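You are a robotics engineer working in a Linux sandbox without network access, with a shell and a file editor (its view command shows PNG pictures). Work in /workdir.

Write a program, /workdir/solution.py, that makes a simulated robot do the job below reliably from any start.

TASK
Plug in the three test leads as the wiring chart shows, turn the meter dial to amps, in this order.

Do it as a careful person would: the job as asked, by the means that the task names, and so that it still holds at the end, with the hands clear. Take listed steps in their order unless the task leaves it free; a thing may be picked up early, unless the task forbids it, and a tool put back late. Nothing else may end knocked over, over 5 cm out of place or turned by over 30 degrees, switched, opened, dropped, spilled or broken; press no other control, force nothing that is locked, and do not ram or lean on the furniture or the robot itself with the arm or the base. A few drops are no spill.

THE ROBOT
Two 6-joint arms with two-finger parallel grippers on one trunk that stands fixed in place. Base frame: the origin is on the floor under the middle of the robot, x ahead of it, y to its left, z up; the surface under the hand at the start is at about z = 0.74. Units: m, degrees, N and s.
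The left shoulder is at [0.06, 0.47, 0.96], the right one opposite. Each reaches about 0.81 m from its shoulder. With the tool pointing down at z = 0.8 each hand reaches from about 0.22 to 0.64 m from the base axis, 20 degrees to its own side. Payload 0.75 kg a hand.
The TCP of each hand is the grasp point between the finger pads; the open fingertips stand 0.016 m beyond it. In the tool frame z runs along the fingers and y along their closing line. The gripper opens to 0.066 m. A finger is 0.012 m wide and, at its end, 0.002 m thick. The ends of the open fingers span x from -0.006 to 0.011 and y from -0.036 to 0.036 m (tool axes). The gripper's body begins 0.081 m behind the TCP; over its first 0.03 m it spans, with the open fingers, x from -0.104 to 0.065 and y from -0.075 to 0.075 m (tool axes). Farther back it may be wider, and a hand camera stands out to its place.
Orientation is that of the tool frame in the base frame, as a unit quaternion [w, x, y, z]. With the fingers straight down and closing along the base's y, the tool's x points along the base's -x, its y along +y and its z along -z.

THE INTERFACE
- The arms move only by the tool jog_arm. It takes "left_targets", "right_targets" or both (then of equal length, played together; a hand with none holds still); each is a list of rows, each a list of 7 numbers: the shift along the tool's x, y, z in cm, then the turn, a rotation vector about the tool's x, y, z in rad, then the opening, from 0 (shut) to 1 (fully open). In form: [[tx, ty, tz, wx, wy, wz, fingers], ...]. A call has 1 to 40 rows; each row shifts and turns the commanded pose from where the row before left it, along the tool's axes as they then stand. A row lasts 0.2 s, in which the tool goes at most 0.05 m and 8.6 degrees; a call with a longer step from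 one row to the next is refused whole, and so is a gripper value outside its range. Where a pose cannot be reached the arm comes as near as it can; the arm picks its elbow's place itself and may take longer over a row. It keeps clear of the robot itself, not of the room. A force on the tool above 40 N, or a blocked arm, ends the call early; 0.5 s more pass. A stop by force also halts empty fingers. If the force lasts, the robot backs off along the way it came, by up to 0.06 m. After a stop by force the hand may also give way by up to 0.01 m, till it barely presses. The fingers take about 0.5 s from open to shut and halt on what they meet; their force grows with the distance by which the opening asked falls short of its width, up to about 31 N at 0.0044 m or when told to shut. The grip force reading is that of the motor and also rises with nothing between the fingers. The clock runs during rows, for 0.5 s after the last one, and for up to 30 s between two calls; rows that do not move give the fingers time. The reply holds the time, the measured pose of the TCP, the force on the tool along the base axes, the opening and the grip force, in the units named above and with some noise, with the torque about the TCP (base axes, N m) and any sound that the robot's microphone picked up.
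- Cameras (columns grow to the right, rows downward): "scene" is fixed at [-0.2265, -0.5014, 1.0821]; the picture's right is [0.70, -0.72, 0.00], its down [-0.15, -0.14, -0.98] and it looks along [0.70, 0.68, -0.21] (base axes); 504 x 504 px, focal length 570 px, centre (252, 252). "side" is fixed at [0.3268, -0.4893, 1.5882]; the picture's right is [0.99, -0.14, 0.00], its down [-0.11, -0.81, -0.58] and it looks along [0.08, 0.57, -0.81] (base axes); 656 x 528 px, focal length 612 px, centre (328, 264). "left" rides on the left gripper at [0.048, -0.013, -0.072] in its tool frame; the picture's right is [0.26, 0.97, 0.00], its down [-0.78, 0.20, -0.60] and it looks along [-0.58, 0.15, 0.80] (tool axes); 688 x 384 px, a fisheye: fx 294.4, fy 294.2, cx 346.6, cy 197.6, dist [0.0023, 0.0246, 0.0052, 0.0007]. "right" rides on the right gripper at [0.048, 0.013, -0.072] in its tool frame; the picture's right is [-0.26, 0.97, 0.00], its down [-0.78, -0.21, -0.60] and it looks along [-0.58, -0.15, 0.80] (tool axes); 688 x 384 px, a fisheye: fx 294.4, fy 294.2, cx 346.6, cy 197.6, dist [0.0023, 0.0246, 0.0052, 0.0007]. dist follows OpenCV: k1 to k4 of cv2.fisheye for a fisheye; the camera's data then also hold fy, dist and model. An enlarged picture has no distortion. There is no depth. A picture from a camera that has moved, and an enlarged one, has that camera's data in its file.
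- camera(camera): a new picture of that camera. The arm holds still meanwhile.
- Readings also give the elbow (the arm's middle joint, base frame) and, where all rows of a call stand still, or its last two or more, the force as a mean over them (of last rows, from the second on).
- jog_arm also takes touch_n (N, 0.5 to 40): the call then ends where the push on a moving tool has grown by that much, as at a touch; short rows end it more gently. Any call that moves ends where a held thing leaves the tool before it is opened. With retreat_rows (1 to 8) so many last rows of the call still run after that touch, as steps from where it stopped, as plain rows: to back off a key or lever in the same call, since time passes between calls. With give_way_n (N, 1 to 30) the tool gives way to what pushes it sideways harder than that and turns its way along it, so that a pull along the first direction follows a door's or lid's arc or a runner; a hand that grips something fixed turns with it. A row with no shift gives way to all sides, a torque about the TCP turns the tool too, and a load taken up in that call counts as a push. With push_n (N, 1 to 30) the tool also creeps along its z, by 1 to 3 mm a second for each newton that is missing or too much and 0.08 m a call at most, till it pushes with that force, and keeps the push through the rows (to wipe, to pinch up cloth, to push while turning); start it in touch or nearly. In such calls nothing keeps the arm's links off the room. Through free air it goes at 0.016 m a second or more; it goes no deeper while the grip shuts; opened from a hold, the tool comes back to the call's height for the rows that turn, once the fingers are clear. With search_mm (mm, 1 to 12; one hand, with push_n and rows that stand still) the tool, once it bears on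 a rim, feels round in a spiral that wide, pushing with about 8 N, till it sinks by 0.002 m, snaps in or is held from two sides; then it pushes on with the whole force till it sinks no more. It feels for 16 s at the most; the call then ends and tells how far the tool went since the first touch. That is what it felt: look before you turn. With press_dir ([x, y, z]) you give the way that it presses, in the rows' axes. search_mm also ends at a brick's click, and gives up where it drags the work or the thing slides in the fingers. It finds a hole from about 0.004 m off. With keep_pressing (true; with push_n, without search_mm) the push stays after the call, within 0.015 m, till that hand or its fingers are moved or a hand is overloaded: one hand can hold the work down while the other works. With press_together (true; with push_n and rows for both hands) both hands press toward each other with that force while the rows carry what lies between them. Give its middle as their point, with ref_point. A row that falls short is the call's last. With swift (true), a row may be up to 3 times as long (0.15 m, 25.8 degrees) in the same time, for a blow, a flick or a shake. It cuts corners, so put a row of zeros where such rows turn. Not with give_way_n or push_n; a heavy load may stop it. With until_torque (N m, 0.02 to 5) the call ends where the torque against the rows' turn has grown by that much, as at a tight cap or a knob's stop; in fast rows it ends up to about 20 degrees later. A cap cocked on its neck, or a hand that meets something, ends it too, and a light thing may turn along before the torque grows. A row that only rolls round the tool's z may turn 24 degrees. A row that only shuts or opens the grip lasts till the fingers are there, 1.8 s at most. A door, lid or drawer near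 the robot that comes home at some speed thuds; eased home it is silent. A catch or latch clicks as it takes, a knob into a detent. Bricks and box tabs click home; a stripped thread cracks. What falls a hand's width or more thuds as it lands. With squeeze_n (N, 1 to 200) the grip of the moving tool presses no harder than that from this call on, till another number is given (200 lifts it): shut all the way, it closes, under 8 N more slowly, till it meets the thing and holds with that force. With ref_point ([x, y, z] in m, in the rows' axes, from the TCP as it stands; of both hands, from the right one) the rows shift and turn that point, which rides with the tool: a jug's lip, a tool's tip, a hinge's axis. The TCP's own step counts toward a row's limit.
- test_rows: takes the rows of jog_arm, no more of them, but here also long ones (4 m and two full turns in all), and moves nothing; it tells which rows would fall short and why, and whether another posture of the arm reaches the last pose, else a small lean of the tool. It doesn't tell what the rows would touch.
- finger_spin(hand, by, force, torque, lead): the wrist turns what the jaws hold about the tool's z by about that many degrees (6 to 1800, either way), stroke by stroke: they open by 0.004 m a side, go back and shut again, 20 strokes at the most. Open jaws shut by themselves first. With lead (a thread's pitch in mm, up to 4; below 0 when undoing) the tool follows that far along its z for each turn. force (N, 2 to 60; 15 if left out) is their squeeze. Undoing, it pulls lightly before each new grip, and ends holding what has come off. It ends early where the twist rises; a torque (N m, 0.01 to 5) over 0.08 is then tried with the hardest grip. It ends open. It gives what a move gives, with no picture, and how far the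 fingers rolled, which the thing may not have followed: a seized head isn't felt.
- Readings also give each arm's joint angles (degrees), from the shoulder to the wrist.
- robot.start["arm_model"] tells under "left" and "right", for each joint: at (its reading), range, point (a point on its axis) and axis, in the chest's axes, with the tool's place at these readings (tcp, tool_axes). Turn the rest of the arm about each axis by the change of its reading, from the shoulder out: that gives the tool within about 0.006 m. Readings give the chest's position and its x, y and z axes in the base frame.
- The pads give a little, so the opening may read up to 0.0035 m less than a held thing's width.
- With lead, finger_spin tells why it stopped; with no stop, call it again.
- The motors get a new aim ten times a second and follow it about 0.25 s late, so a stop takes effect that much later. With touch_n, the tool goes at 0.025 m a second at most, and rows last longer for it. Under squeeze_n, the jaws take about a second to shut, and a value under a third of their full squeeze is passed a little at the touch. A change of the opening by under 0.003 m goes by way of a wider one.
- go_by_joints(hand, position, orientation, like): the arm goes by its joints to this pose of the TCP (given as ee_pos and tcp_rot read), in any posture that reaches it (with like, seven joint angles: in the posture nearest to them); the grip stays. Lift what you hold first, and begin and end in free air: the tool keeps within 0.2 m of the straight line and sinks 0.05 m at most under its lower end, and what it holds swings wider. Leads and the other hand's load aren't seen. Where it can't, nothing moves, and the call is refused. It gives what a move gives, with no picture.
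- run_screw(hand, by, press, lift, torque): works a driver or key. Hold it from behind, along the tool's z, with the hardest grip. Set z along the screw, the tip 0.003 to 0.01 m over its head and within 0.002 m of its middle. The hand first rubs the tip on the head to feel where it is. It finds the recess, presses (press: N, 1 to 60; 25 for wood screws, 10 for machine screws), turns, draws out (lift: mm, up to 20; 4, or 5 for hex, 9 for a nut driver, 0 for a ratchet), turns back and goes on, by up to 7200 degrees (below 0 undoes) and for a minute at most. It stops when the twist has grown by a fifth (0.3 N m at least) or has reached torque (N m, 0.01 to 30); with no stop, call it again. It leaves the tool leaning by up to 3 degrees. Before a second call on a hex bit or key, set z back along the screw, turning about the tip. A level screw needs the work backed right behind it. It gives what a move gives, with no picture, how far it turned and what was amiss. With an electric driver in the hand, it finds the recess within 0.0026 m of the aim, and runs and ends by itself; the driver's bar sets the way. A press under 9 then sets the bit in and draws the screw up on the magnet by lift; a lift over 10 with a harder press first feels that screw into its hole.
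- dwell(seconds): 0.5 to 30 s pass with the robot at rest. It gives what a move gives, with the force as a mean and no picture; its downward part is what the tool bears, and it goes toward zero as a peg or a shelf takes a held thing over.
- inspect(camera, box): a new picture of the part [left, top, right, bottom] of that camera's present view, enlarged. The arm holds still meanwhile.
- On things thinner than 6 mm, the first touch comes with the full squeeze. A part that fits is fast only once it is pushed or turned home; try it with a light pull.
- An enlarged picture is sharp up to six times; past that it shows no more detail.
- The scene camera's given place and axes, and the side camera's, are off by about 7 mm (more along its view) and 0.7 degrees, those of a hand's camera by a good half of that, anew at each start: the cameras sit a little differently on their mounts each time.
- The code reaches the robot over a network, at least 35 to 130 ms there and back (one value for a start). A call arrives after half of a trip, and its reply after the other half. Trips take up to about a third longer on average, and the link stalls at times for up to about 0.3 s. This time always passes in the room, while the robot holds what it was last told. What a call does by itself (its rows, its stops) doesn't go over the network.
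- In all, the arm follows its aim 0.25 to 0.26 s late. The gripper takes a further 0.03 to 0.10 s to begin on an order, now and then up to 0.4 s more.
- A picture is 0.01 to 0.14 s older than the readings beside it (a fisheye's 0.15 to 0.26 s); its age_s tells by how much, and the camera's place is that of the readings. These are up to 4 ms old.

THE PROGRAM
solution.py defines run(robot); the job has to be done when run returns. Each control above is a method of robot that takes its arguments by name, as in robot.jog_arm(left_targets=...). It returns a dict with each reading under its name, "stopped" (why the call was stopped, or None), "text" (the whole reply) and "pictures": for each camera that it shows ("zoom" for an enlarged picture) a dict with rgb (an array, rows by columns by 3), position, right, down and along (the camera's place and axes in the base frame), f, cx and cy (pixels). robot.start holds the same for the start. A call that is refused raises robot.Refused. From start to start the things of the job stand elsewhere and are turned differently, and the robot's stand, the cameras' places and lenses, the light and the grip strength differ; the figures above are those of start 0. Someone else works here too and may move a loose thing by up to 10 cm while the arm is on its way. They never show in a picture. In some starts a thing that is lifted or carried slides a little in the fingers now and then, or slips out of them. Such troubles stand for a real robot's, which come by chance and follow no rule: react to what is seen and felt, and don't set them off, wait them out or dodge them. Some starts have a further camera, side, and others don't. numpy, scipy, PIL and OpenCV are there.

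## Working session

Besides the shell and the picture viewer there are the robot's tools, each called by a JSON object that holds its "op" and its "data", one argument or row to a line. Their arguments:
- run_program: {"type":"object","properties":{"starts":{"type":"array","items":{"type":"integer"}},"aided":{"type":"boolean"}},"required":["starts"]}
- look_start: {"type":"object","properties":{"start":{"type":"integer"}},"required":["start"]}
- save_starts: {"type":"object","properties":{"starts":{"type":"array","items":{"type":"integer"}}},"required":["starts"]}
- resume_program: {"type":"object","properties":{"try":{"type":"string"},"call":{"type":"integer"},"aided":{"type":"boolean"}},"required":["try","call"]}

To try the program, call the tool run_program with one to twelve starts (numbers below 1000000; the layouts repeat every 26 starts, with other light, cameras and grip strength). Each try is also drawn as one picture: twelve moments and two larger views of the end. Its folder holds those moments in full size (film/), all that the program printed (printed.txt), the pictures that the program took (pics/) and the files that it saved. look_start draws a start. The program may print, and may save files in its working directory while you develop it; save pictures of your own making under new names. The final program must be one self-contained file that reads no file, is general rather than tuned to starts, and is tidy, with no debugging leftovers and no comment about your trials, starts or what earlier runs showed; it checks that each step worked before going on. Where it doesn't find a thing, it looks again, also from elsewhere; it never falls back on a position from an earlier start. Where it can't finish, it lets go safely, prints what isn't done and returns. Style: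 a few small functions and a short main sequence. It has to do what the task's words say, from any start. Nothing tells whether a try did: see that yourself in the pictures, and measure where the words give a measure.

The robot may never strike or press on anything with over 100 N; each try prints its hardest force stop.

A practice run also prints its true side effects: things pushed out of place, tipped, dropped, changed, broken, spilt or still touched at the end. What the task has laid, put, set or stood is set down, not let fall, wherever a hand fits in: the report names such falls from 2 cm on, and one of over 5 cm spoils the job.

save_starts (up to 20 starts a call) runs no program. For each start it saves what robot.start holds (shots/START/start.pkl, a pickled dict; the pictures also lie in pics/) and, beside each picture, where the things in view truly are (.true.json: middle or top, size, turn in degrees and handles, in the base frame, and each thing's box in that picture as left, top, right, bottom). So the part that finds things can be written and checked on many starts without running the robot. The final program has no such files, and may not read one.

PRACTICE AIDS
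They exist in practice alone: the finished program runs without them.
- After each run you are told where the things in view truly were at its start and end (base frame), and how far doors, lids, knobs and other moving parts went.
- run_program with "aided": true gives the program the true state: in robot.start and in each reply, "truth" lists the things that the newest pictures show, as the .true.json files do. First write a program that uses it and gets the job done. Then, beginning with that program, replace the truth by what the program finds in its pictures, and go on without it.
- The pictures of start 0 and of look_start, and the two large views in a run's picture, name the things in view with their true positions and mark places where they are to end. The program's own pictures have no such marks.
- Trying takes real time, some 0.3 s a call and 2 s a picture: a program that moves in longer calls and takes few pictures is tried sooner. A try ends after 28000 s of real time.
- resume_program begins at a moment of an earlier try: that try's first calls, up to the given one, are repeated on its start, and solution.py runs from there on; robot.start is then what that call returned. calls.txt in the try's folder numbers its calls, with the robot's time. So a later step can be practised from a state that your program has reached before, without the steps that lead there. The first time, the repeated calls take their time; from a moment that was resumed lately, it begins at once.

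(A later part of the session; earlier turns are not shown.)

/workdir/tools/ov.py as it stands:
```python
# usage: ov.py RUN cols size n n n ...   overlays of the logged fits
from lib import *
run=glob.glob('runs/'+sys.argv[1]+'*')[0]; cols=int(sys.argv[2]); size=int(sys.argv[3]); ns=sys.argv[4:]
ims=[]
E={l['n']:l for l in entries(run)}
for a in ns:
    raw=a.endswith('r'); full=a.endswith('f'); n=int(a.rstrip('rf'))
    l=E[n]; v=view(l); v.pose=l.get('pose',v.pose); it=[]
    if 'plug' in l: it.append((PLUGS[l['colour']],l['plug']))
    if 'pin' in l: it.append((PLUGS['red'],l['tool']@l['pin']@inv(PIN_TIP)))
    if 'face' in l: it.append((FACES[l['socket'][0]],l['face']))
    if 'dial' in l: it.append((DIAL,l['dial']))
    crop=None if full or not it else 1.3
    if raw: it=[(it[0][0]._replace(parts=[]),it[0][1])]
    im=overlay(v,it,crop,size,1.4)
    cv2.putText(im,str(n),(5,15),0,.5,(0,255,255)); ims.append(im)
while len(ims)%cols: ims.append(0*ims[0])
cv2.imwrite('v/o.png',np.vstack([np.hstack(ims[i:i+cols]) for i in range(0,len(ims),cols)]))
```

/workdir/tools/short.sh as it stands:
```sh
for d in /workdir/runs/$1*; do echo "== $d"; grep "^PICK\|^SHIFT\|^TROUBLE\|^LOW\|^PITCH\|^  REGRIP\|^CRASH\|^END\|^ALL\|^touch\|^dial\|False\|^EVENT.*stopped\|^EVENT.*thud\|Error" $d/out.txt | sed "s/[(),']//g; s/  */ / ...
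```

{"op": "run_program", "data": {
  "starts": [265,267,272,273,275,276,277,279,280,282,284,285]
}}

```text
start 265: the program ran to its end; ended at 633 s after 411 calls; force stops 0; side effects: none; picture: runs/050_start265/film.png
truly, at the start (base frame, m): red test lead middle [0.305, 0.002, 0.743]; red banana plug middle [0.305, 0.264, 0.746], turned -85.0 degrees; red banana plug middle [0.304, -0.26, 0.746], turned -106.0 degrees; yellow test lead middle [0.475, -0.122, 0.743]; yellow banana plug middle [0.474, 0.075, 0.746], turned 19.0 degrees; yellow banana plug middle [0.493, -0.318, 0.746], turned 150.0 degrees; black test lead middle [0.439, -0.135, 0.743]; black banana plug middle [0.425, 0.082, 0.746], turned -73.0 degrees; black banana plug middle [0.454, -0.351, 0.746], turned -108.0 degrees; meter dial middle [0.557, -0.192, 0.782], turned to 0.0 degrees (shut 0.0, open 135.0); bench supply middle [0.619, 0.101, 0.81], turned -116.0 degrees; teal microscope camera middle [0.353, 0.298, 0.759], turned -84.0 degrees; rubber eye cup middle [0.422, 0.322, 0.747], turned -90.0 degrees; eyepiece middle [0.488, 0.322, 0.764], turned -90.0 degrees; orange multimeter middle [0.569, -0.192, 0.758], turned -90.0 degrees; red column knob middle [0.353, 0.367, 0.748], turned -90.0 degrees
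truly, at the end (base frame, m): red test lead middle [0.462, -0.003, 0.78]; red banana plug middle [0.513, 0.12, 0.782], turned 63.0 degrees; red banana plug middle [0.501, -0.165, 0.79], turned 150.0 degrees; yellow test lead middle [0.589, -0.155, 0.809]; yellow banana plug middle [0.589, -0.073, 0.781], turned 2.0 degrees; yellow banana plug middle [0.501, -0.191, 0.789], turned 179.0 degrees; black test lead middle [0.525, 0.081, 0.777]; black banana plug middle [0.539, 0.173, 0.782], turned 64.0 degrees; black banana plug middle [0.587, -0.033, 0.781], turned -178.0 degrees; meter dial middle [0.557, -0.191, 0.782], turned to 133.9 degrees (shut 0.0, open 135.0); short spacer middle [0.353, 0.436, 0.751], turned -97.0 degrees; red column knob middle [0.353, 0.367, 0.748], turned -90.0 degrees; teal microscope camera middle [0.353, 0.298, 0.759], turned -84.0 degrees; long spacer middle [0.353, 0.506, 0.76], turned -85.0 degrees; camera adapter middle [0.422, 0.472, 0.761], turned -90.0 degrees; rubber eye cup middle [0.422, 0.392, 0.747], turned -90.0 degrees
truly, parts that move: meter dial turns from 0 (shut) to 135 (open) degrees: 0 at the start, 0 to 135 on the way, 133.9 at the end
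All three leads are plugged in, and the dial points at amps.

start 267: the program ran to its end; ended at 676 s after 446 calls; force stops 0; side effects: none; picture: runs/050_start267/film.png
truly, at the start (base frame, m): red test lead middle [0.316, 0.098, 0.743]; red banana plug middle [0.303, 0.359, 0.746], turned -82.0 degrees; red banana plug middle [0.329, -0.164, 0.746], turned -103.0 degrees; yellow test lead middle [0.449, 0.2, 0.743]; yellow banana plug middle [0.418, 0.394, 0.746], turned -61.0 degrees; yellow banana plug middle [0.468, 0.005, 0.746], turned -85.0 degrees; black test lead middle [0.443, 0.09, 0.744]; black banana plug middle [0.464, 0.306, 0.746], turned -63.0 degrees; black banana plug middle [0.406, -0.123, 0.746], turned 178.0 degrees; meter dial middle [0.567, -0.128, 0.782], turned to 0.0 degrees (shut 0.0, open 135.0); test jig middle [0.578, 0.089, 0.759], turned -55.0 degrees; bench supply middle [0.597, 0.271, 0.81], turned -72.0 degrees; orange multimeter middle [0.578, -0.13, 0.758], turned -103.0 degrees; teal microscope camera middle [0.353, 0.448, 0.759], turned -84.0 degrees; rubber eye cup middle [0.422, 0.472, 0.747], turned -90.0 degrees
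truly, at the end (base frame, m): red test lead middle [0.471, 0.06, 0.779]; red banana plug middle [0.507, 0.218, 0.782], turned 5.0 degrees; red banana plug middle [0.524, -0.082, 0.789], turned 153.0 degrees; yellow test lead middle [0.53, 0.012, 0.805]; yellow banana plug middle [0.555, 0.049, 0.781], turned 4.0 degrees; yellow banana plug middle [0.517, -0.106, 0.789], turned -105.0 degrees; black test lead middle [0.472, 0.142, 0.781]; black banana plug middle [0.49, 0.275, 0.782], turned 104.0 degrees; black banana plug middle [0.532, 0.081, 0.781], turned -167.0 degrees; meter dial middle [0.571, -0.122, 0.782], turned to 135.0 degrees (shut 0.0, open 135.0); teal microscope camera middle [0.353, 0.448, 0.759], turned -84.0 degrees; red column knob middle [0.353, 0.517, 0.748], turned -90.0 degrees; rubber eye cup middle [0.422, 0.472, 0.747], turned -90.0 degrees; short spacer middle [0.353, 0.586, 0.751], turned -97.0 degrees; eyepiece middle [0.488, 0.472, 0.764], turned -90.0 degrees; rubber eye cup middle [0.422, 0.542, 0.747], turned -90.0 degrees
truly, parts that move: meter dial turns from 0 (shut) to 135 (open) degrees: 0 at the start, 0 to 135 on the way, 135 at the end
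All three leads are plugged in, and the dial points at amps.

start 272: the program ran to its end; ended at 833 s after 566 calls; force stops 0; side effects: none; picture: runs/050_start272/film.png
truly, at the start (base frame, m): red test lead middle [0.266, 0.004, 0.743]; red banana plug middle [0.243, 0.265, 0.746], turned -80.0 degrees; red banana plug middle [0.289, -0.257, 0.746], turned -101.0 degrees; yellow test lead middle [0.375, 0.146, 0.743]; yellow banana plug middle [0.431, 0.334, 0.746], turned -89.0 degrees; yellow banana plug middle [0.319, -0.044, 0.746], turned -119.0 degrees; black test lead middle [0.42, -0.019, 0.743]; black banana plug middle [0.423, 0.198, 0.746], turned -77.0 degrees; black banana plug middle [0.418, -0.236, 0.746], turned -113.0 degrees; meter dial middle [0.568, -0.125, 0.782], turned to 0.0 degrees (shut 0.0, open 135.0); bench supply middle [0.564, 0.209, 0.81], turned -83.0 degrees; test jig middle [0.537, 0.024, 0.759], turned -79.0 degrees; teal microscope camera middle [0.303, 0.398, 0.759], turned -84.0 degrees; orange multimeter middle [0.58, -0.125, 0.758], turned -92.0 degrees; eyepiece middle [0.438, 0.422, 0.764], turned -90.0 degrees; rubber eye cup middle [0.372, 0.422, 0.747], turned -90.0 degrees
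truly, at the end (base frame, m): red test lead middle [0.444, 0.022, 0.777]; red banana plug middle [0.517, -0.09, 0.789], turned -115.0 degrees; red banana plug middle [0.47, 0.176, 0.782], turned -88.0 degrees; yellow test lead middle [0.542, -0.069, 0.884]; yellow banana plug middle [0.5, -0.004, 0.781], turned -16.0 degrees; yellow banana plug middle [0.516, -0.116, 0.789], turned 165.0 degrees; black test lead middle [0.442, 0.134, 0.782]; black banana plug middle [0.466, 0.235, 0.782], turned 92.0 degrees; black banana plug middle [0.492, 0.035, 0.781], turned -168.0 degrees; meter dial middle [0.571, -0.12, 0.782], turned to 133.6 degrees (shut 0.0, open 135.0); teal microscope camera middle [0.303, 0.398, 0.759], turned -84.0 degrees; red column knob middle [0.303, 0.467, 0.748], turned -90.0 degrees; rubber eye cup middle [0.372, 0.422, 0.747], turned -90.0 degrees; short spacer middle [0.303, 0.535, 0.751], turned -97.0 degrees; rubber eye cup middle [0.372, 0.492, 0.747], turned -90.0 degrees; eyepiece middle [0.438, 0.422, 0.764], turned -90.0 degrees
truly, parts that move: meter dial turns from 0 (shut) to 135 (open) degrees: 0 at the start, 0 to 135 on the way, 133.6 at the end
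Trying again: the plug didn't go into supply -
All three leads are plugged in, and the dial points at amps.

start 273: the program ran to its end; ended at 709 s after 378 calls; force stops 0; side effects: none; picture: runs/050_start273/film.png
truly, at the start (base frame, m): red test lead middle [0.31, -0.111, 0.743]; red banana plug middle [0.341, 0.149, 0.746], turned -91.0 degrees; red banana plug middle [0.279, -0.371, 0.746], turned -113.0 degrees; yellow test lead middle [0.356, -0.069, 0.743]; yellow banana plug middle [0.376, 0.127, 0.746], turned -78.0 degrees; yellow banana plug middle [0.337, -0.265, 0.746], turned -109.0 degrees; black test lead middle [0.471, -0.172, 0.743]; black banana plug middle [0.458, 0.045, 0.746], turned 65.0 degrees; black banana plug middle [0.511, -0.386, 0.746], turned -175.0 degrees; meter dial middle [0.572, -0.277, 0.782], turned to 0.0 degrees (shut 0.0, open 135.0); orange multimeter middle [0.584, -0.274, 0.758], turned -79.0 degrees; teal microscope camera middle [0.353, 0.248, 0.759], turned -84.0 degrees; bench supply middle [0.595, 0.059, 0.81], turned -77.0 degrees; test jig middle [0.573, -0.125, 0.759], turned -74.0 degrees; rubber eye cup middle [0.422, 0.272, 0.747], turned -90.0 degrees; eyepiece middle [0.488, 0.272, 0.764], turned -90.0 degrees
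truly, at the end (base frame, m): red test lead middle [0.449, -0.131, 0.778]; red banana plug middle [0.501, 0.006, 0.782], turned -77.0 degrees; red banana plug middle [0.519, -0.261, 0.789], turned 159.0 degrees; yellow test lead middle [0.557, -0.232, 0.887]; yellow banana plug middle [0.538, -0.155, 0.781], turned 5.0 degrees; yellow banana plug middle [0.524, -0.286, 0.789], turned 149.0 degrees; black test lead middle [0.504, -0.01, 0.81]; black banana plug middle [0.488, 0.065, 0.782], turned 102.0 degrees; black banana plug middle [0.527, -0.117, 0.781], turned 165.0 degrees; meter dial middle [0.579, -0.277, 0.782], turned to 134.8 degrees (shut 0.0, open 135.0); long spacer middle [0.353, 0.455, 0.76], turned -85.0 degrees; short spacer middle [0.353, 0.385, 0.751], turned -97.0 degrees; red column knob middle [0.353, 0.317, 0.748], turned -90.0 degrees; camera adapter middle [0.422, 0.422, 0.761], turned -90.0 degrees; teal microscope camera middle [0.353, 0.248, 0.759], turned -84.0 degrees; rubber eye cup middle [0.422, 0.342, 0.747], turned -90.0 degrees
truly, parts that move: meter dial turns from 0 (shut) to 135 (open) degrees: 0 at the start, 0 to 135 on the way, 134.8 at the end
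All three leads are plugged in, and the dial points at amps.

start 275: the program ran to its end; ended at 577 s after 351 calls; force stops 0; side effects: none; picture: runs/050_start275/film.png
truly, at the start (base frame, m): red test lead middle [0.28, -0.052, 0.743]; red banana plug middle [0.268, 0.209, 0.746], turned -82.0 degrees; red banana plug middle [0.292, -0.314, 0.746], turned -104.0 degrees; yellow test lead middle [0.33, 0.022, 0.743]; yellow banana plug middle [0.347, 0.218, 0.746], turned -77.0 degrees; yellow banana plug middle [0.313, -0.174, 0.746], turned -108.0 degrees; black test lead middle [0.402, 0.012, 0.743]; black banana plug middle [0.44, 0.226, 0.746], turned -87.0 degrees; black banana plug middle [0.366, -0.201, 0.746], turned -122.0 degrees; meter dial middle [0.522, -0.174, 0.782], turned to 0.0 degrees (shut 0.0, open 135.0); orange multimeter middle [0.534, -0.174, 0.758], turned -89.0 degrees; bench supply middle [0.59, 0.171, 0.81], turned -90.0 degrees; test jig middle [0.572, -0.027, 0.759], turned -118.0 degrees; teal microscope camera middle [0.303, 0.348, 0.759], turned -84.0 degrees; eyepiece middle [0.438, 0.372, 0.764], turned -90.0 degrees; rubber eye cup middle [0.372, 0.372, 0.747], turned -90.0 degrees
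truly, at the end (base frame, m): red test lead middle [0.434, -0.001, 0.782]; red banana plug middle [0.487, 0.14, 0.782], turned 90.0 degrees; red banana plug middle [0.468, -0.146, 0.79], turned 170.0 degrees; yellow test lead middle [0.514, -0.11, 0.888]; yellow banana plug middle [0.526, -0.025, 0.781], turned -18.0 degrees; yellow banana plug middle [0.468, -0.172, 0.789], turned 171.0 degrees; black test lead middle [0.472, 0.105, 0.78]; black banana plug middle [0.487, 0.2, 0.782], turned 89.0 degrees; black banana plug middle [0.545, 0.01, 0.781], turned -167.0 degrees; meter dial middle [0.524, -0.171, 0.782], turned to 134.8 degrees (shut 0.0, open 135.0); teal microscope camera middle [0.303, 0.348, 0.759], turned -84.0 degrees; red column knob middle [0.303, 0.417, 0.748], turned -90.0 degrees; short spacer middle [0.303, 0.486, 0.751], turned -97.0 degrees; rubber eye cup middle [0.372, 0.372, 0.747], turned -90.0 degrees; rubber eye cup middle [0.372, 0.442, 0.747], turned -90.0 degrees; long spacer middle [0.303, 0.556, 0.76], turned -85.0 degrees
truly, parts that move: meter dial turns from 0 (shut) to 135 (open) degrees: 0 at the start, 0 to 135 on the way, 134.8 at the end
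All three leads are plugged in, and the dial points at amps.

start 276: the program ran to its end; ended at 553 s after 336 calls; force stops 0; side effects: none; picture: runs/050_start276/film.png
truly, at the start (base frame, m): red test lead middle [0.301, 0.034, 0.743]; red banana plug middle [0.286, 0.296, 0.746], turned -81.0 degrees; red banana plug middle [0.315, -0.227, 0.746], turned -103.0 degrees; yellow test lead middle [0.412, 0.035, 0.743]; yellow banana plug middle [0.405, 0.232, 0.746], turned -70.0 degrees; yellow banana plug middle [0.421, -0.162, 0.746], turned -101.0 degrees; black test lead middle [0.449, -0.057, 0.743]; black banana plug middle [0.478, 0.158, 0.746], turned -84.0 degrees; black banana plug middle [0.422, -0.272, 0.746], turned -120.0 degrees; meter dial middle [0.574, -0.212, 0.782], turned to 0.0 degrees (shut 0.0, open 135.0); teal microscope camera middle [0.353, 0.298, 0.759], turned -84.0 degrees; bench supply middle [0.618, 0.148, 0.81], turned -88.0 degrees; rubber eye cup middle [0.422, 0.322, 0.747], turned -90.0 degrees; eyepiece middle [0.488, 0.322, 0.764], turned -90.0 degrees; test jig middle [0.611, -0.061, 0.759], turned -109.0 degrees; red column knob middle [0.353, 0.367, 0.748], turned -90.0 degrees
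truly, at the end (base frame, m): red test lead middle [0.474, -0.033, 0.78]; red banana plug middle [0.516, 0.115, 0.782], turned -67.0 degrees; red banana plug middle [0.52, -0.184, 0.789], turned 151.0 degrees; yellow test lead middle [0.587, -0.147, 0.87]; yellow banana plug middle [0.565, -0.066, 0.781], turned 1.0 degrees; yellow banana plug middle [0.521, -0.21, 0.789], turned -99.0 degrees; black test lead middle [0.506, 0.071, 0.782]; black banana plug middle [0.514, 0.175, 0.782], turned 91.0 degrees; black banana plug middle [0.578, -0.028, 0.781], turned -168.0 degrees; meter dial middle [0.577, -0.208, 0.782], turned to 134.8 degrees (shut 0.0, open 135.0); short spacer middle [0.353, 0.436, 0.751], turned -97.0 degrees; red column knob middle [0.353, 0.367, 0.748], turned -90.0 degrees; teal microscope camera middle [0.353, 0.298, 0.759], turned -84.0 degrees; long spacer middle [0.353, 0.506, 0.76], turned -85.0 degrees; camera adapter middle [0.422, 0.472, 0.761], turned -90.0 degrees; rubber eye cup middle [0.422, 0.392, 0.747], turned -90.0 degrees
truly, parts that move: meter dial turns from 0 (shut) to 135 (open) degrees: 0 at the start, 0 to 135 on the way, 134.8 at the end
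All three leads are plugged in, and the dial points at amps.

start 277: the program ran to its end; ended at 725 s after 485 calls; force stops 0; side effects: none; picture: runs/050_start277/film.png
truly, at the start (base frame, m): red test lead middle [0.337, -0.097, 0.743]; red banana plug middle [0.341, 0.164, 0.746], turned -86.0 degrees; red banana plug middle [0.333, -0.359, 0.746], turned -107.0 degrees; yellow test lead middle [0.381, -0.075, 0.743]; yellow banana plug middle [0.412, 0.12, 0.746], turned -81.0 degrees; yellow banana plug middle [0.35, -0.269, 0.746], turned -112.0 degrees; black test lead middle [0.472, -0.115, 0.743]; black banana plug middle [0.476, 0.103, 0.746], turned -78.0 degrees; black banana plug middle [0.468, -0.331, 0.746], turned -113.0 degrees; meter dial middle [0.578, -0.215, 0.782], turned to 0.0 degrees (shut 0.0, open 135.0); orange multimeter middle [0.589, -0.216, 0.758], turned -97.0 degrees; teal microscope camera middle [0.353, 0.298, 0.759], turned -84.0 degrees; rubber eye cup middle [0.422, 0.322, 0.747], turned -90.0 degrees; test jig middle [0.601, -0.057, 0.759], turned -104.0 degrees; eyepiece middle [0.488, 0.322, 0.764], turned -90.0 degrees; red column knob middle [0.353, 0.367, 0.748], turned -90.0 degrees
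truly, at the end (base frame, m): red test lead middle [0.503, -0.044, 0.781]; red banana plug middle [0.562, 0.11, 0.782], turned -43.0 degrees; red banana plug middle [0.523, -0.184, 0.789], turned 146.0 degrees; yellow test lead middle [0.558, -0.152, 0.887]; yellow banana plug middle [0.555, -0.066, 0.782], turned -18.0 degrees; yellow banana plug middle [0.52, -0.21, 0.789], turned 165.0 degrees; black test lead middle [0.511, 0.069, 0.784]; black banana plug middle [0.549, 0.169, 0.782], turned -40.0 degrees; black banana plug middle [0.565, -0.027, 0.781], turned -175.0 degrees; meter dial middle [0.576, -0.216, 0.782], turned to 133.6 degrees (shut 0.0, open 135.0); short spacer middle [0.353, 0.436, 0.751], turned -97.0 degrees; red column knob middle [0.353, 0.367, 0.748], turned -90.0 degrees; teal microscope camera middle [0.353, 0.298, 0.759], turned -84.0 degrees; long spacer middle [0.353, 0.506, 0.76], turned -85.0 degrees; camera adapter middle [0.422, 0.472, 0.761], turned -90.0 degrees; rubber eye cup middle [0.422, 0.392, 0.747], turned -90.0 degrees
truly, parts that move: meter dial turns from 0 (shut) to 135 (open) degrees: 0 at the start, 0 to 135 on the way, 133.6 at the end
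Trying again: the plug didn't go into meter COM
All three leads are plugged in, and the dial points at amps.

start 279: the program ran to its end; ended at 623 s after 440 calls; force stops 0; side effects: none; picture: runs/050_start279/film.png
truly, at the start (base frame, m): red test lead middle [0.288, 0.067, 0.743]; red banana plug middle [0.316, 0.327, 0.746], turned -91.0 degrees; red banana plug middle [0.259, -0.193, 0.746], turned -112.0 degrees; yellow test lead middle [0.322, 0.051, 0.743]; yellow banana plug middle [0.351, 0.246, 0.746], turned -81.0 degrees; yellow banana plug middle [0.295, -0.144, 0.746], turned -111.0 degrees; black test lead middle [0.403, -0.046, 0.743]; black banana plug middle [0.441, 0.168, 0.746], turned 41.0 degrees; black banana plug middle [0.383, -0.262, 0.746], turned 145.0 degrees; meter dial middle [0.506, -0.083, 0.782], turned to 0.0 degrees (shut 0.0, open 135.0); test jig middle [0.524, 0.049, 0.759], turned -89.0 degrees; bench supply middle [0.57, 0.269, 0.81], turned -75.0 degrees; teal microscope camera middle [0.303, 0.398, 0.759], turned -84.0 degrees; orange multimeter middle [0.518, -0.083, 0.758], turned -93.0 degrees; rubber eye cup middle [0.372, 0.422, 0.747], turned -90.0 degrees; eyepiece middle [0.438, 0.422, 0.764], turned -90.0 degrees
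truly, at the end (base frame, m): red test lead middle [0.42, 0.074, 0.778]; red banana plug middle [0.478, 0.213, 0.782], turned -50.0 degrees; red banana plug middle [0.455, -0.047, 0.789], turned 160.0 degrees; yellow test lead middle [0.488, -0.033, 0.892]; yellow banana plug middle [0.482, 0.028, 0.782], turned 0.0 degrees; yellow banana plug middle [0.453, -0.073, 0.789], turned 174.0 degrees; black test lead middle [0.432, 0.165, 0.779]; black banana plug middle [0.463, 0.271, 0.782], turned 104.0 degrees; black banana plug middle [0.482, 0.068, 0.781], turned 180.0 degrees; meter dial middle [0.509, -0.077, 0.782], turned to 134.8 degrees (shut 0.0, open 135.0); teal microscope camera middle [0.303, 0.398, 0.759], turned -84.0 degrees; red column knob middle [0.303, 0.467, 0.748], turned -90.0 degrees; rubber eye cup middle [0.372, 0.422, 0.747], turned -90.0 degrees; short spacer middle [0.303, 0.536, 0.751], turned -97.0 degrees; eyepiece middle [0.438, 0.422, 0.764], turned -90.0 degrees; rubber eye cup middle [0.372, 0.492, 0.747], turned -90.0 degrees
truly, parts that move: meter dial turns from 0 (shut) to 135 (open) degrees: 0 at the start, 0 to 135 on the way, 134.8 at the end
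All three leads are plugged in, and the dial points at amps.

start 280: the program ran to its end; ended at 759 s after 427 calls; force stops 0; side effects: none; picture: runs/050_start280/film.png
truly, at the start (base frame, m): red test lead middle [0.282, -0.036, 0.743]; red banana plug middle [0.314, 0.224, 0.746], turned -92.0 degrees; red banana plug middle [0.249, -0.296, 0.746], turned -113.0 degrees; yellow test lead middle [0.321, -0.166, 0.743]; yellow banana plug middle [0.316, 0.031, 0.746], turned -71.0 degrees; yellow banana plug middle [0.327, -0.363, 0.746], turned -102.0 degrees; black test lead middle [0.42, -0.005, 0.743]; black banana plug middle [0.457, 0.209, 0.746], turned -86.0 degrees; black banana plug middle [0.383, -0.219, 0.746], turned -122.0 degrees; meter dial middle [0.529, -0.213, 0.782], turned to 0.0 degrees (shut 0.0, open 135.0); bench supply middle [0.571, 0.091, 0.81], turned -95.0 degrees; orange multimeter middle [0.541, -0.213, 0.758], turned -88.0 degrees; teal microscope camera middle [0.303, 0.298, 0.759], turned -84.0 degrees; test jig middle [0.584, -0.075, 0.759], turned -74.0 degrees; rubber eye cup middle [0.372, 0.322, 0.747], turned -90.0 degrees; eyepiece middle [0.438, 0.322, 0.764], turned -90.0 degrees
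truly, at the end (base frame, m): red test lead middle [0.344, -0.141, 0.806]; red banana plug middle [0.466, 0.07, 0.782], turned 92.0 degrees; red banana plug middle [0.265, -0.357, 0.789], turned 169.0 degrees; yellow test lead middle [0.258, -0.427, 0.697]; yellow banana plug middle [0.266, -0.439, 0.504], turned 98.0 degrees; yellow banana plug middle [0.273, -0.383, 0.792], turned 105.0 degrees; black test lead middle [0.471, -0.06, 0.796]; black banana plug middle [0.471, 0.129, 0.782], turned 87.0 degrees; black banana plug middle [0.521, -0.248, 0.781], turned -142.0 degrees; meter dial middle [0.326, -0.363, 0.782], turned to 134.8 degrees (shut 0.0, open 135.0); short spacer middle [0.303, 0.436, 0.751], turned -97.0 degrees; red column knob middle [0.303, 0.367, 0.748], turned -90.0 degrees; orange multimeter middle [0.337, -0.359, 0.758], turned -70.0 degrees; teal microscope camera middle [0.303, 0.298, 0.759], turned -84.0 degrees; long spacer middle [0.303, 0.506, 0.76], turned -85.0 degrees; camera adapter middle [0.372, 0.472, 0.761], turned -90.0 degrees
truly, parts that move: meter dial turns from 0 (shut) to 135 (open) degrees: 0 at the start, 0 to 135 on the way, 134.8 at the end
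Trying again: the meter isn't where it was seen
Trying again: the right arm stopped early
All three leads are plugged in, and the dial points at amps.

start 282: the program ran to its end; ended at 513 s after 302 calls; force stops 0; side effects: none; picture: runs/050_start282/film.png
truly, at the start (base frame, m): red test lead middle [0.256, -0.071, 0.743]; red banana plug middle [0.247, 0.191, 0.746], turned -83.0 degrees; red banana plug middle [0.266, -0.333, 0.746], turned -104.0 degrees; yellow test lead middle [0.317, -0.11, 0.743]; yellow banana plug middle [0.294, 0.085, 0.746], turned -66.0 degrees; yellow banana plug middle [0.342, -0.306, 0.746], turned -96.0 degrees; black test lead middle [0.408, -0.054, 0.743]; black banana plug middle [0.413, 0.163, 0.746], turned -78.0 degrees; black banana plug middle [0.403, -0.27, 0.746], turned -113.0 degrees; meter dial middle [0.551, -0.24, 0.782], turned to 0.0 degrees (shut 0.0, open 135.0); test jig middle [0.52, -0.067, 0.759], turned -84.0 degrees; bench supply middle [0.6, 0.132, 0.81], turned -79.0 degrees; teal microscope camera middle [0.303, 0.298, 0.759], turned -84.0 degrees; eyepiece middle [0.438, 0.322, 0.764], turned -90.0 degrees; rubber eye cup middle [0.372, 0.322, 0.747], turned -90.0 degrees; orange multimeter middle [0.563, -0.242, 0.758], turned -103.0 degrees
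truly, at the end (base frame, m): red test lead middle [0.458, -0.068, 0.796]; red banana plug middle [0.505, 0.082, 0.782], turned 102.0 degrees; red banana plug middle [0.502, -0.202, 0.79], turned 156.0 degrees; yellow test lead middle [0.514, -0.165, 0.887]; yellow banana plug middle [0.48, -0.091, 0.781], turned -4.0 degrees; yellow banana plug middle [0.497, -0.227, 0.789], turned 168.0 degrees; black test lead middle [0.441, 0.044, 0.785]; black banana plug middle [0.493, 0.141, 0.782], turned 35.0 degrees; black banana plug middle [0.476, -0.051, 0.781], turned -173.0 degrees; meter dial middle [0.551, -0.239, 0.782], turned to 133.9 degrees (shut 0.0, open 135.0); short spacer middle [0.303, 0.435, 0.751], turned -97.0 degrees; red column knob middle [0.303, 0.367, 0.748], turned -90.0 degrees; teal microscope camera middle [0.303, 0.298, 0.759], turned -84.0 degrees; long spacer middle [0.303, 0.505, 0.76], turned -85.0 degrees; camera adapter middle [0.372, 0.472, 0.761], turned -90.0 degrees; rubber eye cup middle [0.372, 0.392, 0.747], turned -90.0 degrees
truly, parts that move: meter dial turns from 0 (shut) to 135 (open) degrees: 0 at the start, 0 to 135 on the way, 133.9 at the end
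All three leads are plugged in, and the dial points at amps.

start 284: the program ran to its end; ended at 507 s after 314 calls; force stops 0; side effects: none; picture: runs/050_start284/film.png
truly, at the start (base frame, m): red test lead middle [0.326, -0.006, 0.743]; red banana plug middle [0.348, 0.254, 0.746], turned -89.0 degrees; red banana plug middle [0.304, -0.268, 0.746], turned -111.0 degrees; yellow test lead middle [0.448, -0.062, 0.744]; yellow banana plug middle [0.403, 0.129, 0.746], turned -164.0 degrees; yellow banana plug middle [0.495, -0.254, 0.746], turned -29.0 degrees; black test lead middle [0.438, -0.001, 0.743]; black banana plug middle [0.443, 0.216, 0.746], turned -76.0 degrees; black banana plug middle [0.434, -0.218, 0.746], turned -111.0 degrees; meter dial middle [0.596, -0.139, 0.782], turned to 0.0 degrees (shut 0.0, open 135.0); bench supply middle [0.58, 0.195, 0.81], turned -80.0 degrees; teal microscope camera middle [0.353, 0.348, 0.759], turned -84.0 degrees; orange multimeter middle [0.608, -0.137, 0.758], turned -82.0 degrees; test jig middle [0.582, 0.0, 0.759], turned -76.0 degrees; rubber eye cup middle [0.422, 0.372, 0.747], turned -90.0 degrees; eyepiece middle [0.488, 0.372, 0.764], turned -90.0 degrees
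truly, at the end (base frame, m): red test lead middle [0.459, 0.013, 0.777]; red banana plug middle [0.483, 0.147, 0.782], turned -47.0 degrees; red banana plug middle [0.537, -0.12, 0.789], turned 168.0 degrees; yellow test lead middle [0.546, -0.086, 0.891]; yellow banana plug middle [0.546, -0.029, 0.781], turned 4.0 degrees; yellow banana plug middle [0.541, -0.145, 0.789], turned -2.0 degrees; black test lead middle [0.463, 0.103, 0.783]; black banana plug middle [0.472, 0.206, 0.782], turned 99.0 degrees; black banana plug middle [0.537, 0.009, 0.781], turned -164.0 degrees; meter dial middle [0.596, -0.138, 0.782], turned to 135.0 degrees (shut 0.0, open 135.0); teal microscope camera middle [0.353, 0.348, 0.759], turned -84.0 degrees; red column knob middle [0.353, 0.417, 0.748], turned -90.0 degrees; short spacer middle [0.353, 0.486, 0.751], turned -97.0 degrees; long spacer middle [0.353, 0.556, 0.76], turned -85.0 degrees; rubber eye cup middle [0.422, 0.372, 0.747], turned -90.0 degrees; rubber eye cup middle [0.422, 0.442, 0.747], turned -90.0 degrees
truly, parts that move: meter dial turns from 0 (shut) to 135 (open) degrees: 0 at the start, 0 to 135 on the way, 135 at the end
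All three leads are plugged in, and the dial points at amps.

start 285: the program ran to its end; ended at 666 s after 417 calls; force stops 0; side effects: none; picture: runs/050_start285/film.png
truly, at the start (base frame, m): red test lead middle [0.372, -0.007, 0.743]; red banana plug middle [0.449, 0.244, 0.746], turned 155.0 degrees; red banana plug middle [0.329, -0.266, 0.746], turned 126.0 degrees; yellow test lead middle [0.375, 0.009, 0.743]; yellow banana plug middle [0.398, 0.205, 0.746], turned -79.0 degrees; yellow banana plug middle [0.351, -0.186, 0.746], turned -110.0 degrees; black test lead middle [0.482, -0.028, 0.743]; black banana plug middle [0.513, 0.187, 0.746], turned -85.0 degrees; black banana plug middle [0.453, -0.243, 0.746], turned -120.0 degrees; meter dial middle [0.596, -0.254, 0.782], turned to 0.0 degrees (shut 0.0, open 135.0); bench supply middle [0.603, 0.082, 0.81], turned -95.0 degrees; test jig middle [0.557, -0.079, 0.759], turned -68.0 degrees; teal microscope camera middle [0.353, 0.298, 0.759], turned -84.0 degrees; orange multimeter middle [0.608, -0.253, 0.758], turned -87.0 degrees; rubber eye cup middle [0.422, 0.322, 0.747], turned -90.0 degrees; eyepiece middle [0.488, 0.322, 0.764], turned -90.0 degrees
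truly, at the end (base frame, m): red test lead middle [0.47, -0.065, 0.784]; red banana plug middle [0.498, 0.061, 0.782], turned 84.0 degrees; red banana plug middle [0.543, -0.225, 0.789], turned 171.0 degrees; yellow test lead middle [0.527, -0.151, 0.818]; yellow banana plug middle [0.526, -0.113, 0.781], turned 12.0 degrees; yellow banana plug middle [0.544, -0.251, 0.789], turned 141.0 degrees; black test lead middle [0.444, 0.034, 0.784]; black banana plug middle [0.502, 0.121, 0.782], turned 83.0 degrees; black banana plug middle [0.511, -0.075, 0.781], turned -168.0 degrees; meter dial middle [0.6, -0.25, 0.782], turned to 134.8 degrees (shut 0.0, open 135.0); short spacer middle [0.353, 0.436, 0.751], turned -97.0 degrees; red column knob middle [0.353, 0.367, 0.748], turned -90.0 degrees; teal microscope camera middle [0.353, 0.298, 0.759], turned -84.0 degrees; long spacer middle [0.353, 0.506, 0.76], turned -85.0 degrees; camera adapter middle [0.422, 0.472, 0.761], turned -90.0 degrees; rubber eye cup middle [0.422, 0.392, 0.747], turned -90.0 degrees
truly, parts that move: meter dial turns from 0 (shut) to 135 (open) degrees: 0 at the start, 0 to 135 on the way, 134.8 at the end
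All three leads are plugged in, and the dial points at amps.
```

```bash
cd /workdir && cp -r src src_050 && sh tools/short.sh 050_start280; grep -n "^RESULT\|^INSERT\|^MARK\|^VOTES" runs/050_start280/out.txt | cut -c1-120 | tail -22
```

```text
== /workdir/runs/050_start280
SHIFT black 461 205 744|77 left to 389 185 756|77 [-4. 0. 0. 0.]
PICK black 395 192 740|70 left for supply - [40. 0. 0. 0.]
PICK black 388 -213 740|-77 right for jig - [40. 0. 0. 0.]
PICK yellow 317 27 751|89 right for jig + [40. 0. 24. 0.]
PICK yellow 337 -333 744|-141 right for meter COM [33. 0. 24. 0.]
PICK red 316 221 747|80 left for supply + [40. 0. 0. 0.]
PICK red 252 -284 740|-99 right for meter A [ 40. 0. -24. 0.]
touch [-0.2 -0.8 0.1] on face [ 0. -0.8 -0.1]
touch [-0.3 -0.2 1.2] on face [ 0. -0.2 0.6]
dial 0.62 moved [-6.8 1.2 5.2] [-0.9 2.4 0.1] angle 0
dial 0.6 moved [-0.6 0.3 0.5] [-0.1 0.1 0. ] angle 0
TROUBLE #369 the meter isnt where it was seen
EVENT #374 stopped in row 5 right hand: the arm was blocked; the commanded pose is now the measured one [heard: pop]
TROUBLE #374 the right arm stopped early
dial 0.66 moved [-2. 9.5 4. ] [ 0. 2.2 -0.4] angle 135
ALL DONE
END t 759.4 rt 1069
302:RESULT ('jig', '-') True
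307:MARK 138 t 247.8
352:MARK 159 t 284.9
353:INSERT ('jig', '+') right bearing [   8. -100.] [ 46.  44.  86. -75.  33. 104.]
389:RESULT ('jig', '+') True
394:MARK 180 t 307.3
435:MARK 199 t 335.6
436:INSERT ('meter', 'COM') right bearing [  14. -100.] [ 48.  31. 117. -98.  46. 142.]
478:RESULT ('meter', 'COM') True
483:MARK 223 t 362.4
528:MARK 243 t 392.0
529:INSERT ('supply', '+') left bearing [12. 80.] [ 59.  44.  85. -53.  45. -95.]
569:RESULT ('supply', '+') True
574:MARK 266 t 418.0
620:MARK 288 t 452.2
621:INSERT ('meter', 'A') right bearing [   8. -120.] [ 52.  39.  97. -66.  59. 127.]
711:RESULT ('meter', 'A') True
736:MARK 343 t 515.6
737:MARK 343 t 515.6
738:MARK 343 t 515.6
759:MARK 349 t 537.4
954:MARK 424 t 744.7
```

View /workdir/runs/050_start280/film.png

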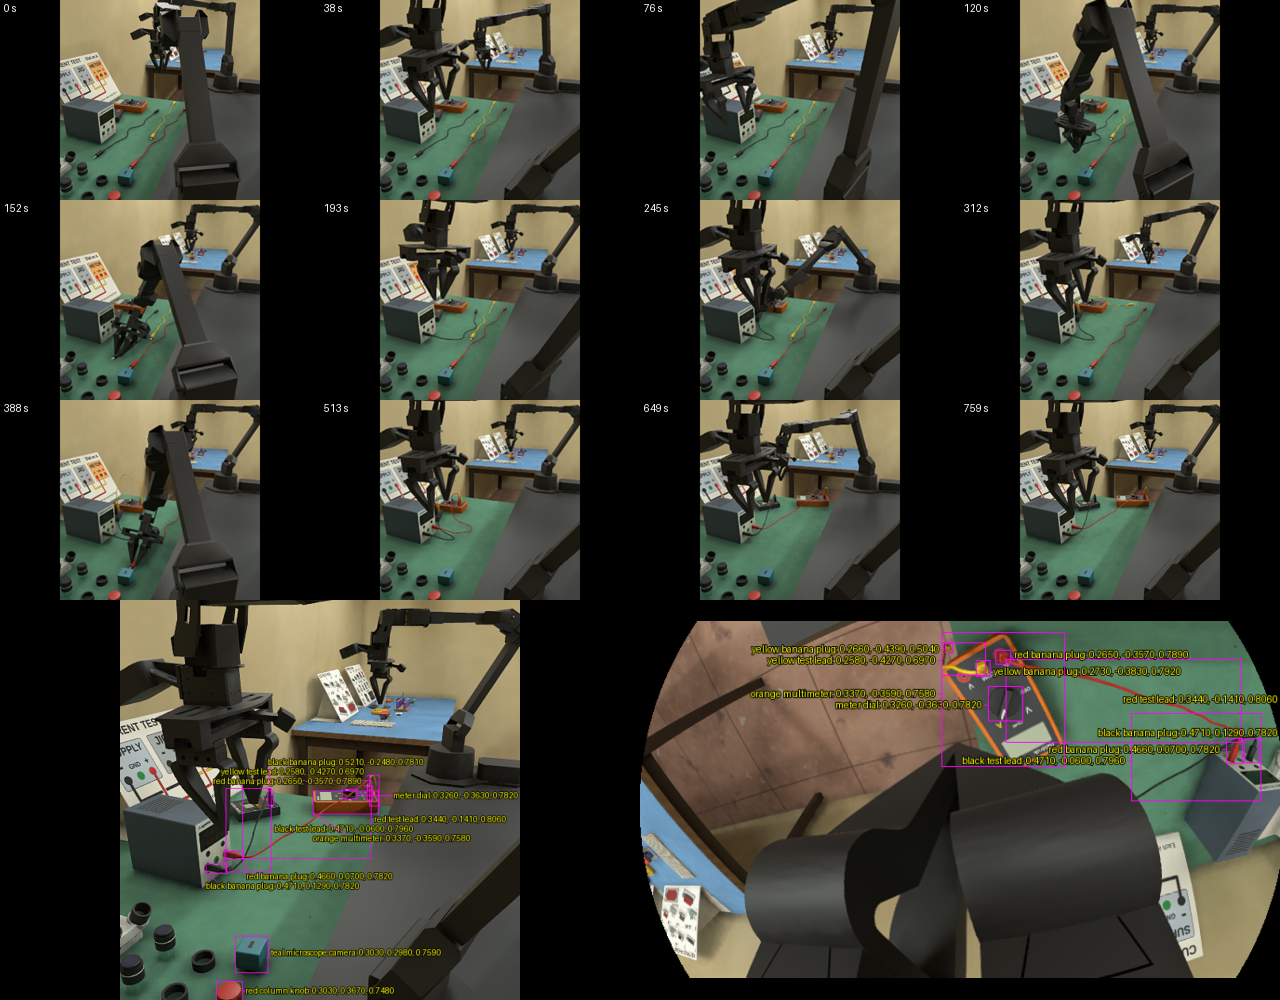

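```bash
cd /workdir && awk '/^   #/{n=substr($1,2)+0} n>=349&&n<=380' runs/050_start280/out.txt | grep -v "^   lag\|^   faces\|^   hole\|^  turn" | sed "s/  */ /g; s/rt=[0-9]* //" | cut -c1-150 | grep -v "#35[6-9] r1\|#36[0-5] r1"; python3 tools/ov.py 050_start280 3 380 345f 347f 349f 351f 353f 369f 2>&1 | tail -1
```

```text
 #349 pic
LOOK right [ 542.7 -219.1] {'meter': '(543 -219 776|-89)'} []
MARK 349 t 537.4
 #350 r23 t=547.6 p=[ 542.8 -283.1 874. ] q=[ 9 43 67 35 81 69] F=[3.9 0.3 4. ] w=0.0
 #351 pic
dial 0.62 moved [-6.8 1.2 5.2] [-0.9 2.4 0.1] angle 0
 #352 r2 t=549.2 p=[ 547. -270.2 857. ] q=[ 9 46 66 38 79 67] F=[-16.8 -2.1 2.9] w=0.0
 #353 pic
dial 0.6 moved [-0.6 0.3 0.5] [-0.1 0.1 0. ] angle 0
 #354 r9 t=552.4 p=[ 551.2 -231.1 804. ] q=[13 54 61 39 75 69] F=[4.5 0.4 2.9] w=0.0
at dial 20 [ 5. 13. -3.4] [13. 54. 61. 39. 75. 69.]
 #355 r1 t=553.1 p=[ 550.3 -233.5 801.7] q=[13 54 62 39 75 68] F=[4.4 1.7 4.3] w=0.0
EVENT #360 ['heard: click']
EVENT #362 ['heard: click']
EVENT #365 ['heard: click']
 #366 r1 t=561.4 p=[ 524. -223.2 800.8] q=[13 54 64 43 79 66] F=[-10.5 -3.6 3.9] w=0.0
 #367 r1 t=562.2 p=[ 524.2 -222.2 800.2] q=[13 54 64 43 79 66] F=[-18.4 -9.9 6.4] w=0.0
 #368 r13 t=565.4 p=[ 533.5 -270.4 847.6] q=[ 9 47 65 37 83 69] F=[ 20.9 10.9 -15.6] w=0.0
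 #369 pic
TROUBLE #369 the meter isn't where it was seen
 #370 r1 t=566.7 p=[ 532.6 -270.2 846.1] q=[10 47 66 37 82 69] F=[11.2 5.5 -3.8] w=0.0
 #371 r1 t=567.6 p=[ 532.3 -270.1 846.2] q=[10 47 66 37 83 69] F=[-6.1 3.2 -3.7] w=18.9
 #372 r6 t=569.4 p=[ 532.5 -285.9 871.4] q=[ 8 47 61 36 90 73] F=[ 10.7 10.6 -24.4] w=18.9
 #373 r1 t=570.3 p=[ 534.3 -287.8 874.5] q=[ 8 47 60 36 91 73] F=[ 11.4 9.7 -24.5] w=22.9
 #374 r27 t=571.9 p=[ 530.1 -293.2 930.9] q=[ 8 48 50 36 105 85] F=[ 0.7 -0.1 -2.1] w=23.7
EVENT #374 stopped in row 5 (right hand): the arm was blocked; the commanded pose is now the measured one ['heard: pop']
TROUBLE #374 the right arm stopped early
 #375 r1 t=572.7 p=[ 531. -293.8 932.9] q=[ 8 48 49 36 105 85] F=[-10.1 -0.8 -7.7] w=23.7
 #376 r1 t=573.8 p=[ 531.3 -293.9 935.1] q=[ 8 48 49 36 105 85] F=[14.3 2.5 -2.5] w=18.9
 #377 r6 t=575.6 p=[ 539.5 -319.6 995.8] q=[ 5 48 36 38 116 90] F=[ -0.1 0.9 -12.5] w=18.1
 #378 r1 t=576.5 p=[ 539.6 -320. 996.9] q=[ 5 48 36 38 116 90] F=[12.6 1.5 -9.1] w=24.1
 #379 r23 t=581.7 p=[ 253.6 -404.1 1057.7] q=[ 18 -32 120 0 89 18] F=[7.2 1.3 5.1] w=24.4
 #380 l14 t=585.1 p=[370.8 131.6 972.5] q=[49 14 88 -3 67 20] F=[ 1.5 -1.2 5.4] w=65.9
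KeyError: 345
```

View /workdir/v/o.png

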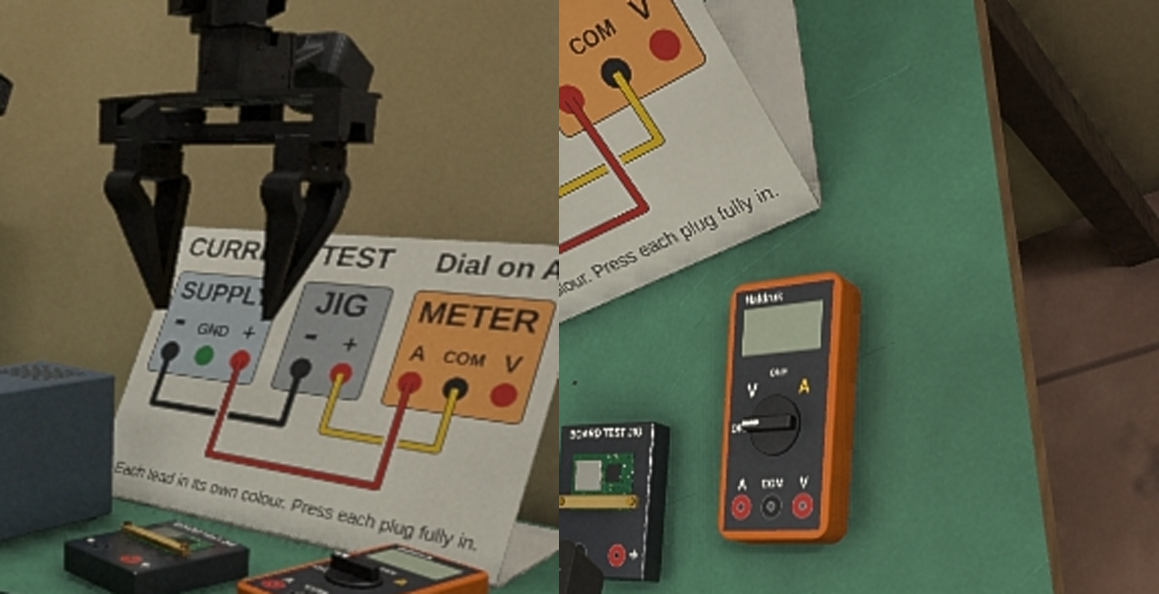

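```bash
cd /workdir && grep " pic$" runs/050_start280/out.txt | tr -d ' #pic' | tr '\n' ' '; python3 tools/ov.py 050_start280 2 450 349f 351f 353f 369f 2>&1 | tail -1
```

```text
3 5 8 10 12 15 17 19 21 23 25 27 51 53 55 68 71 74 98 100 102 114 117 120 141 144 146 158 161 164 182 184 186 198 201 204 226 228 230 242 245 248 270 272 274 287 290 293 303 306 317 320 340 343 346 349 351 353 369 381 384 386 389 391 394 396 398 401 403 405 408 410 412 415 417 419 422 424 426 
```

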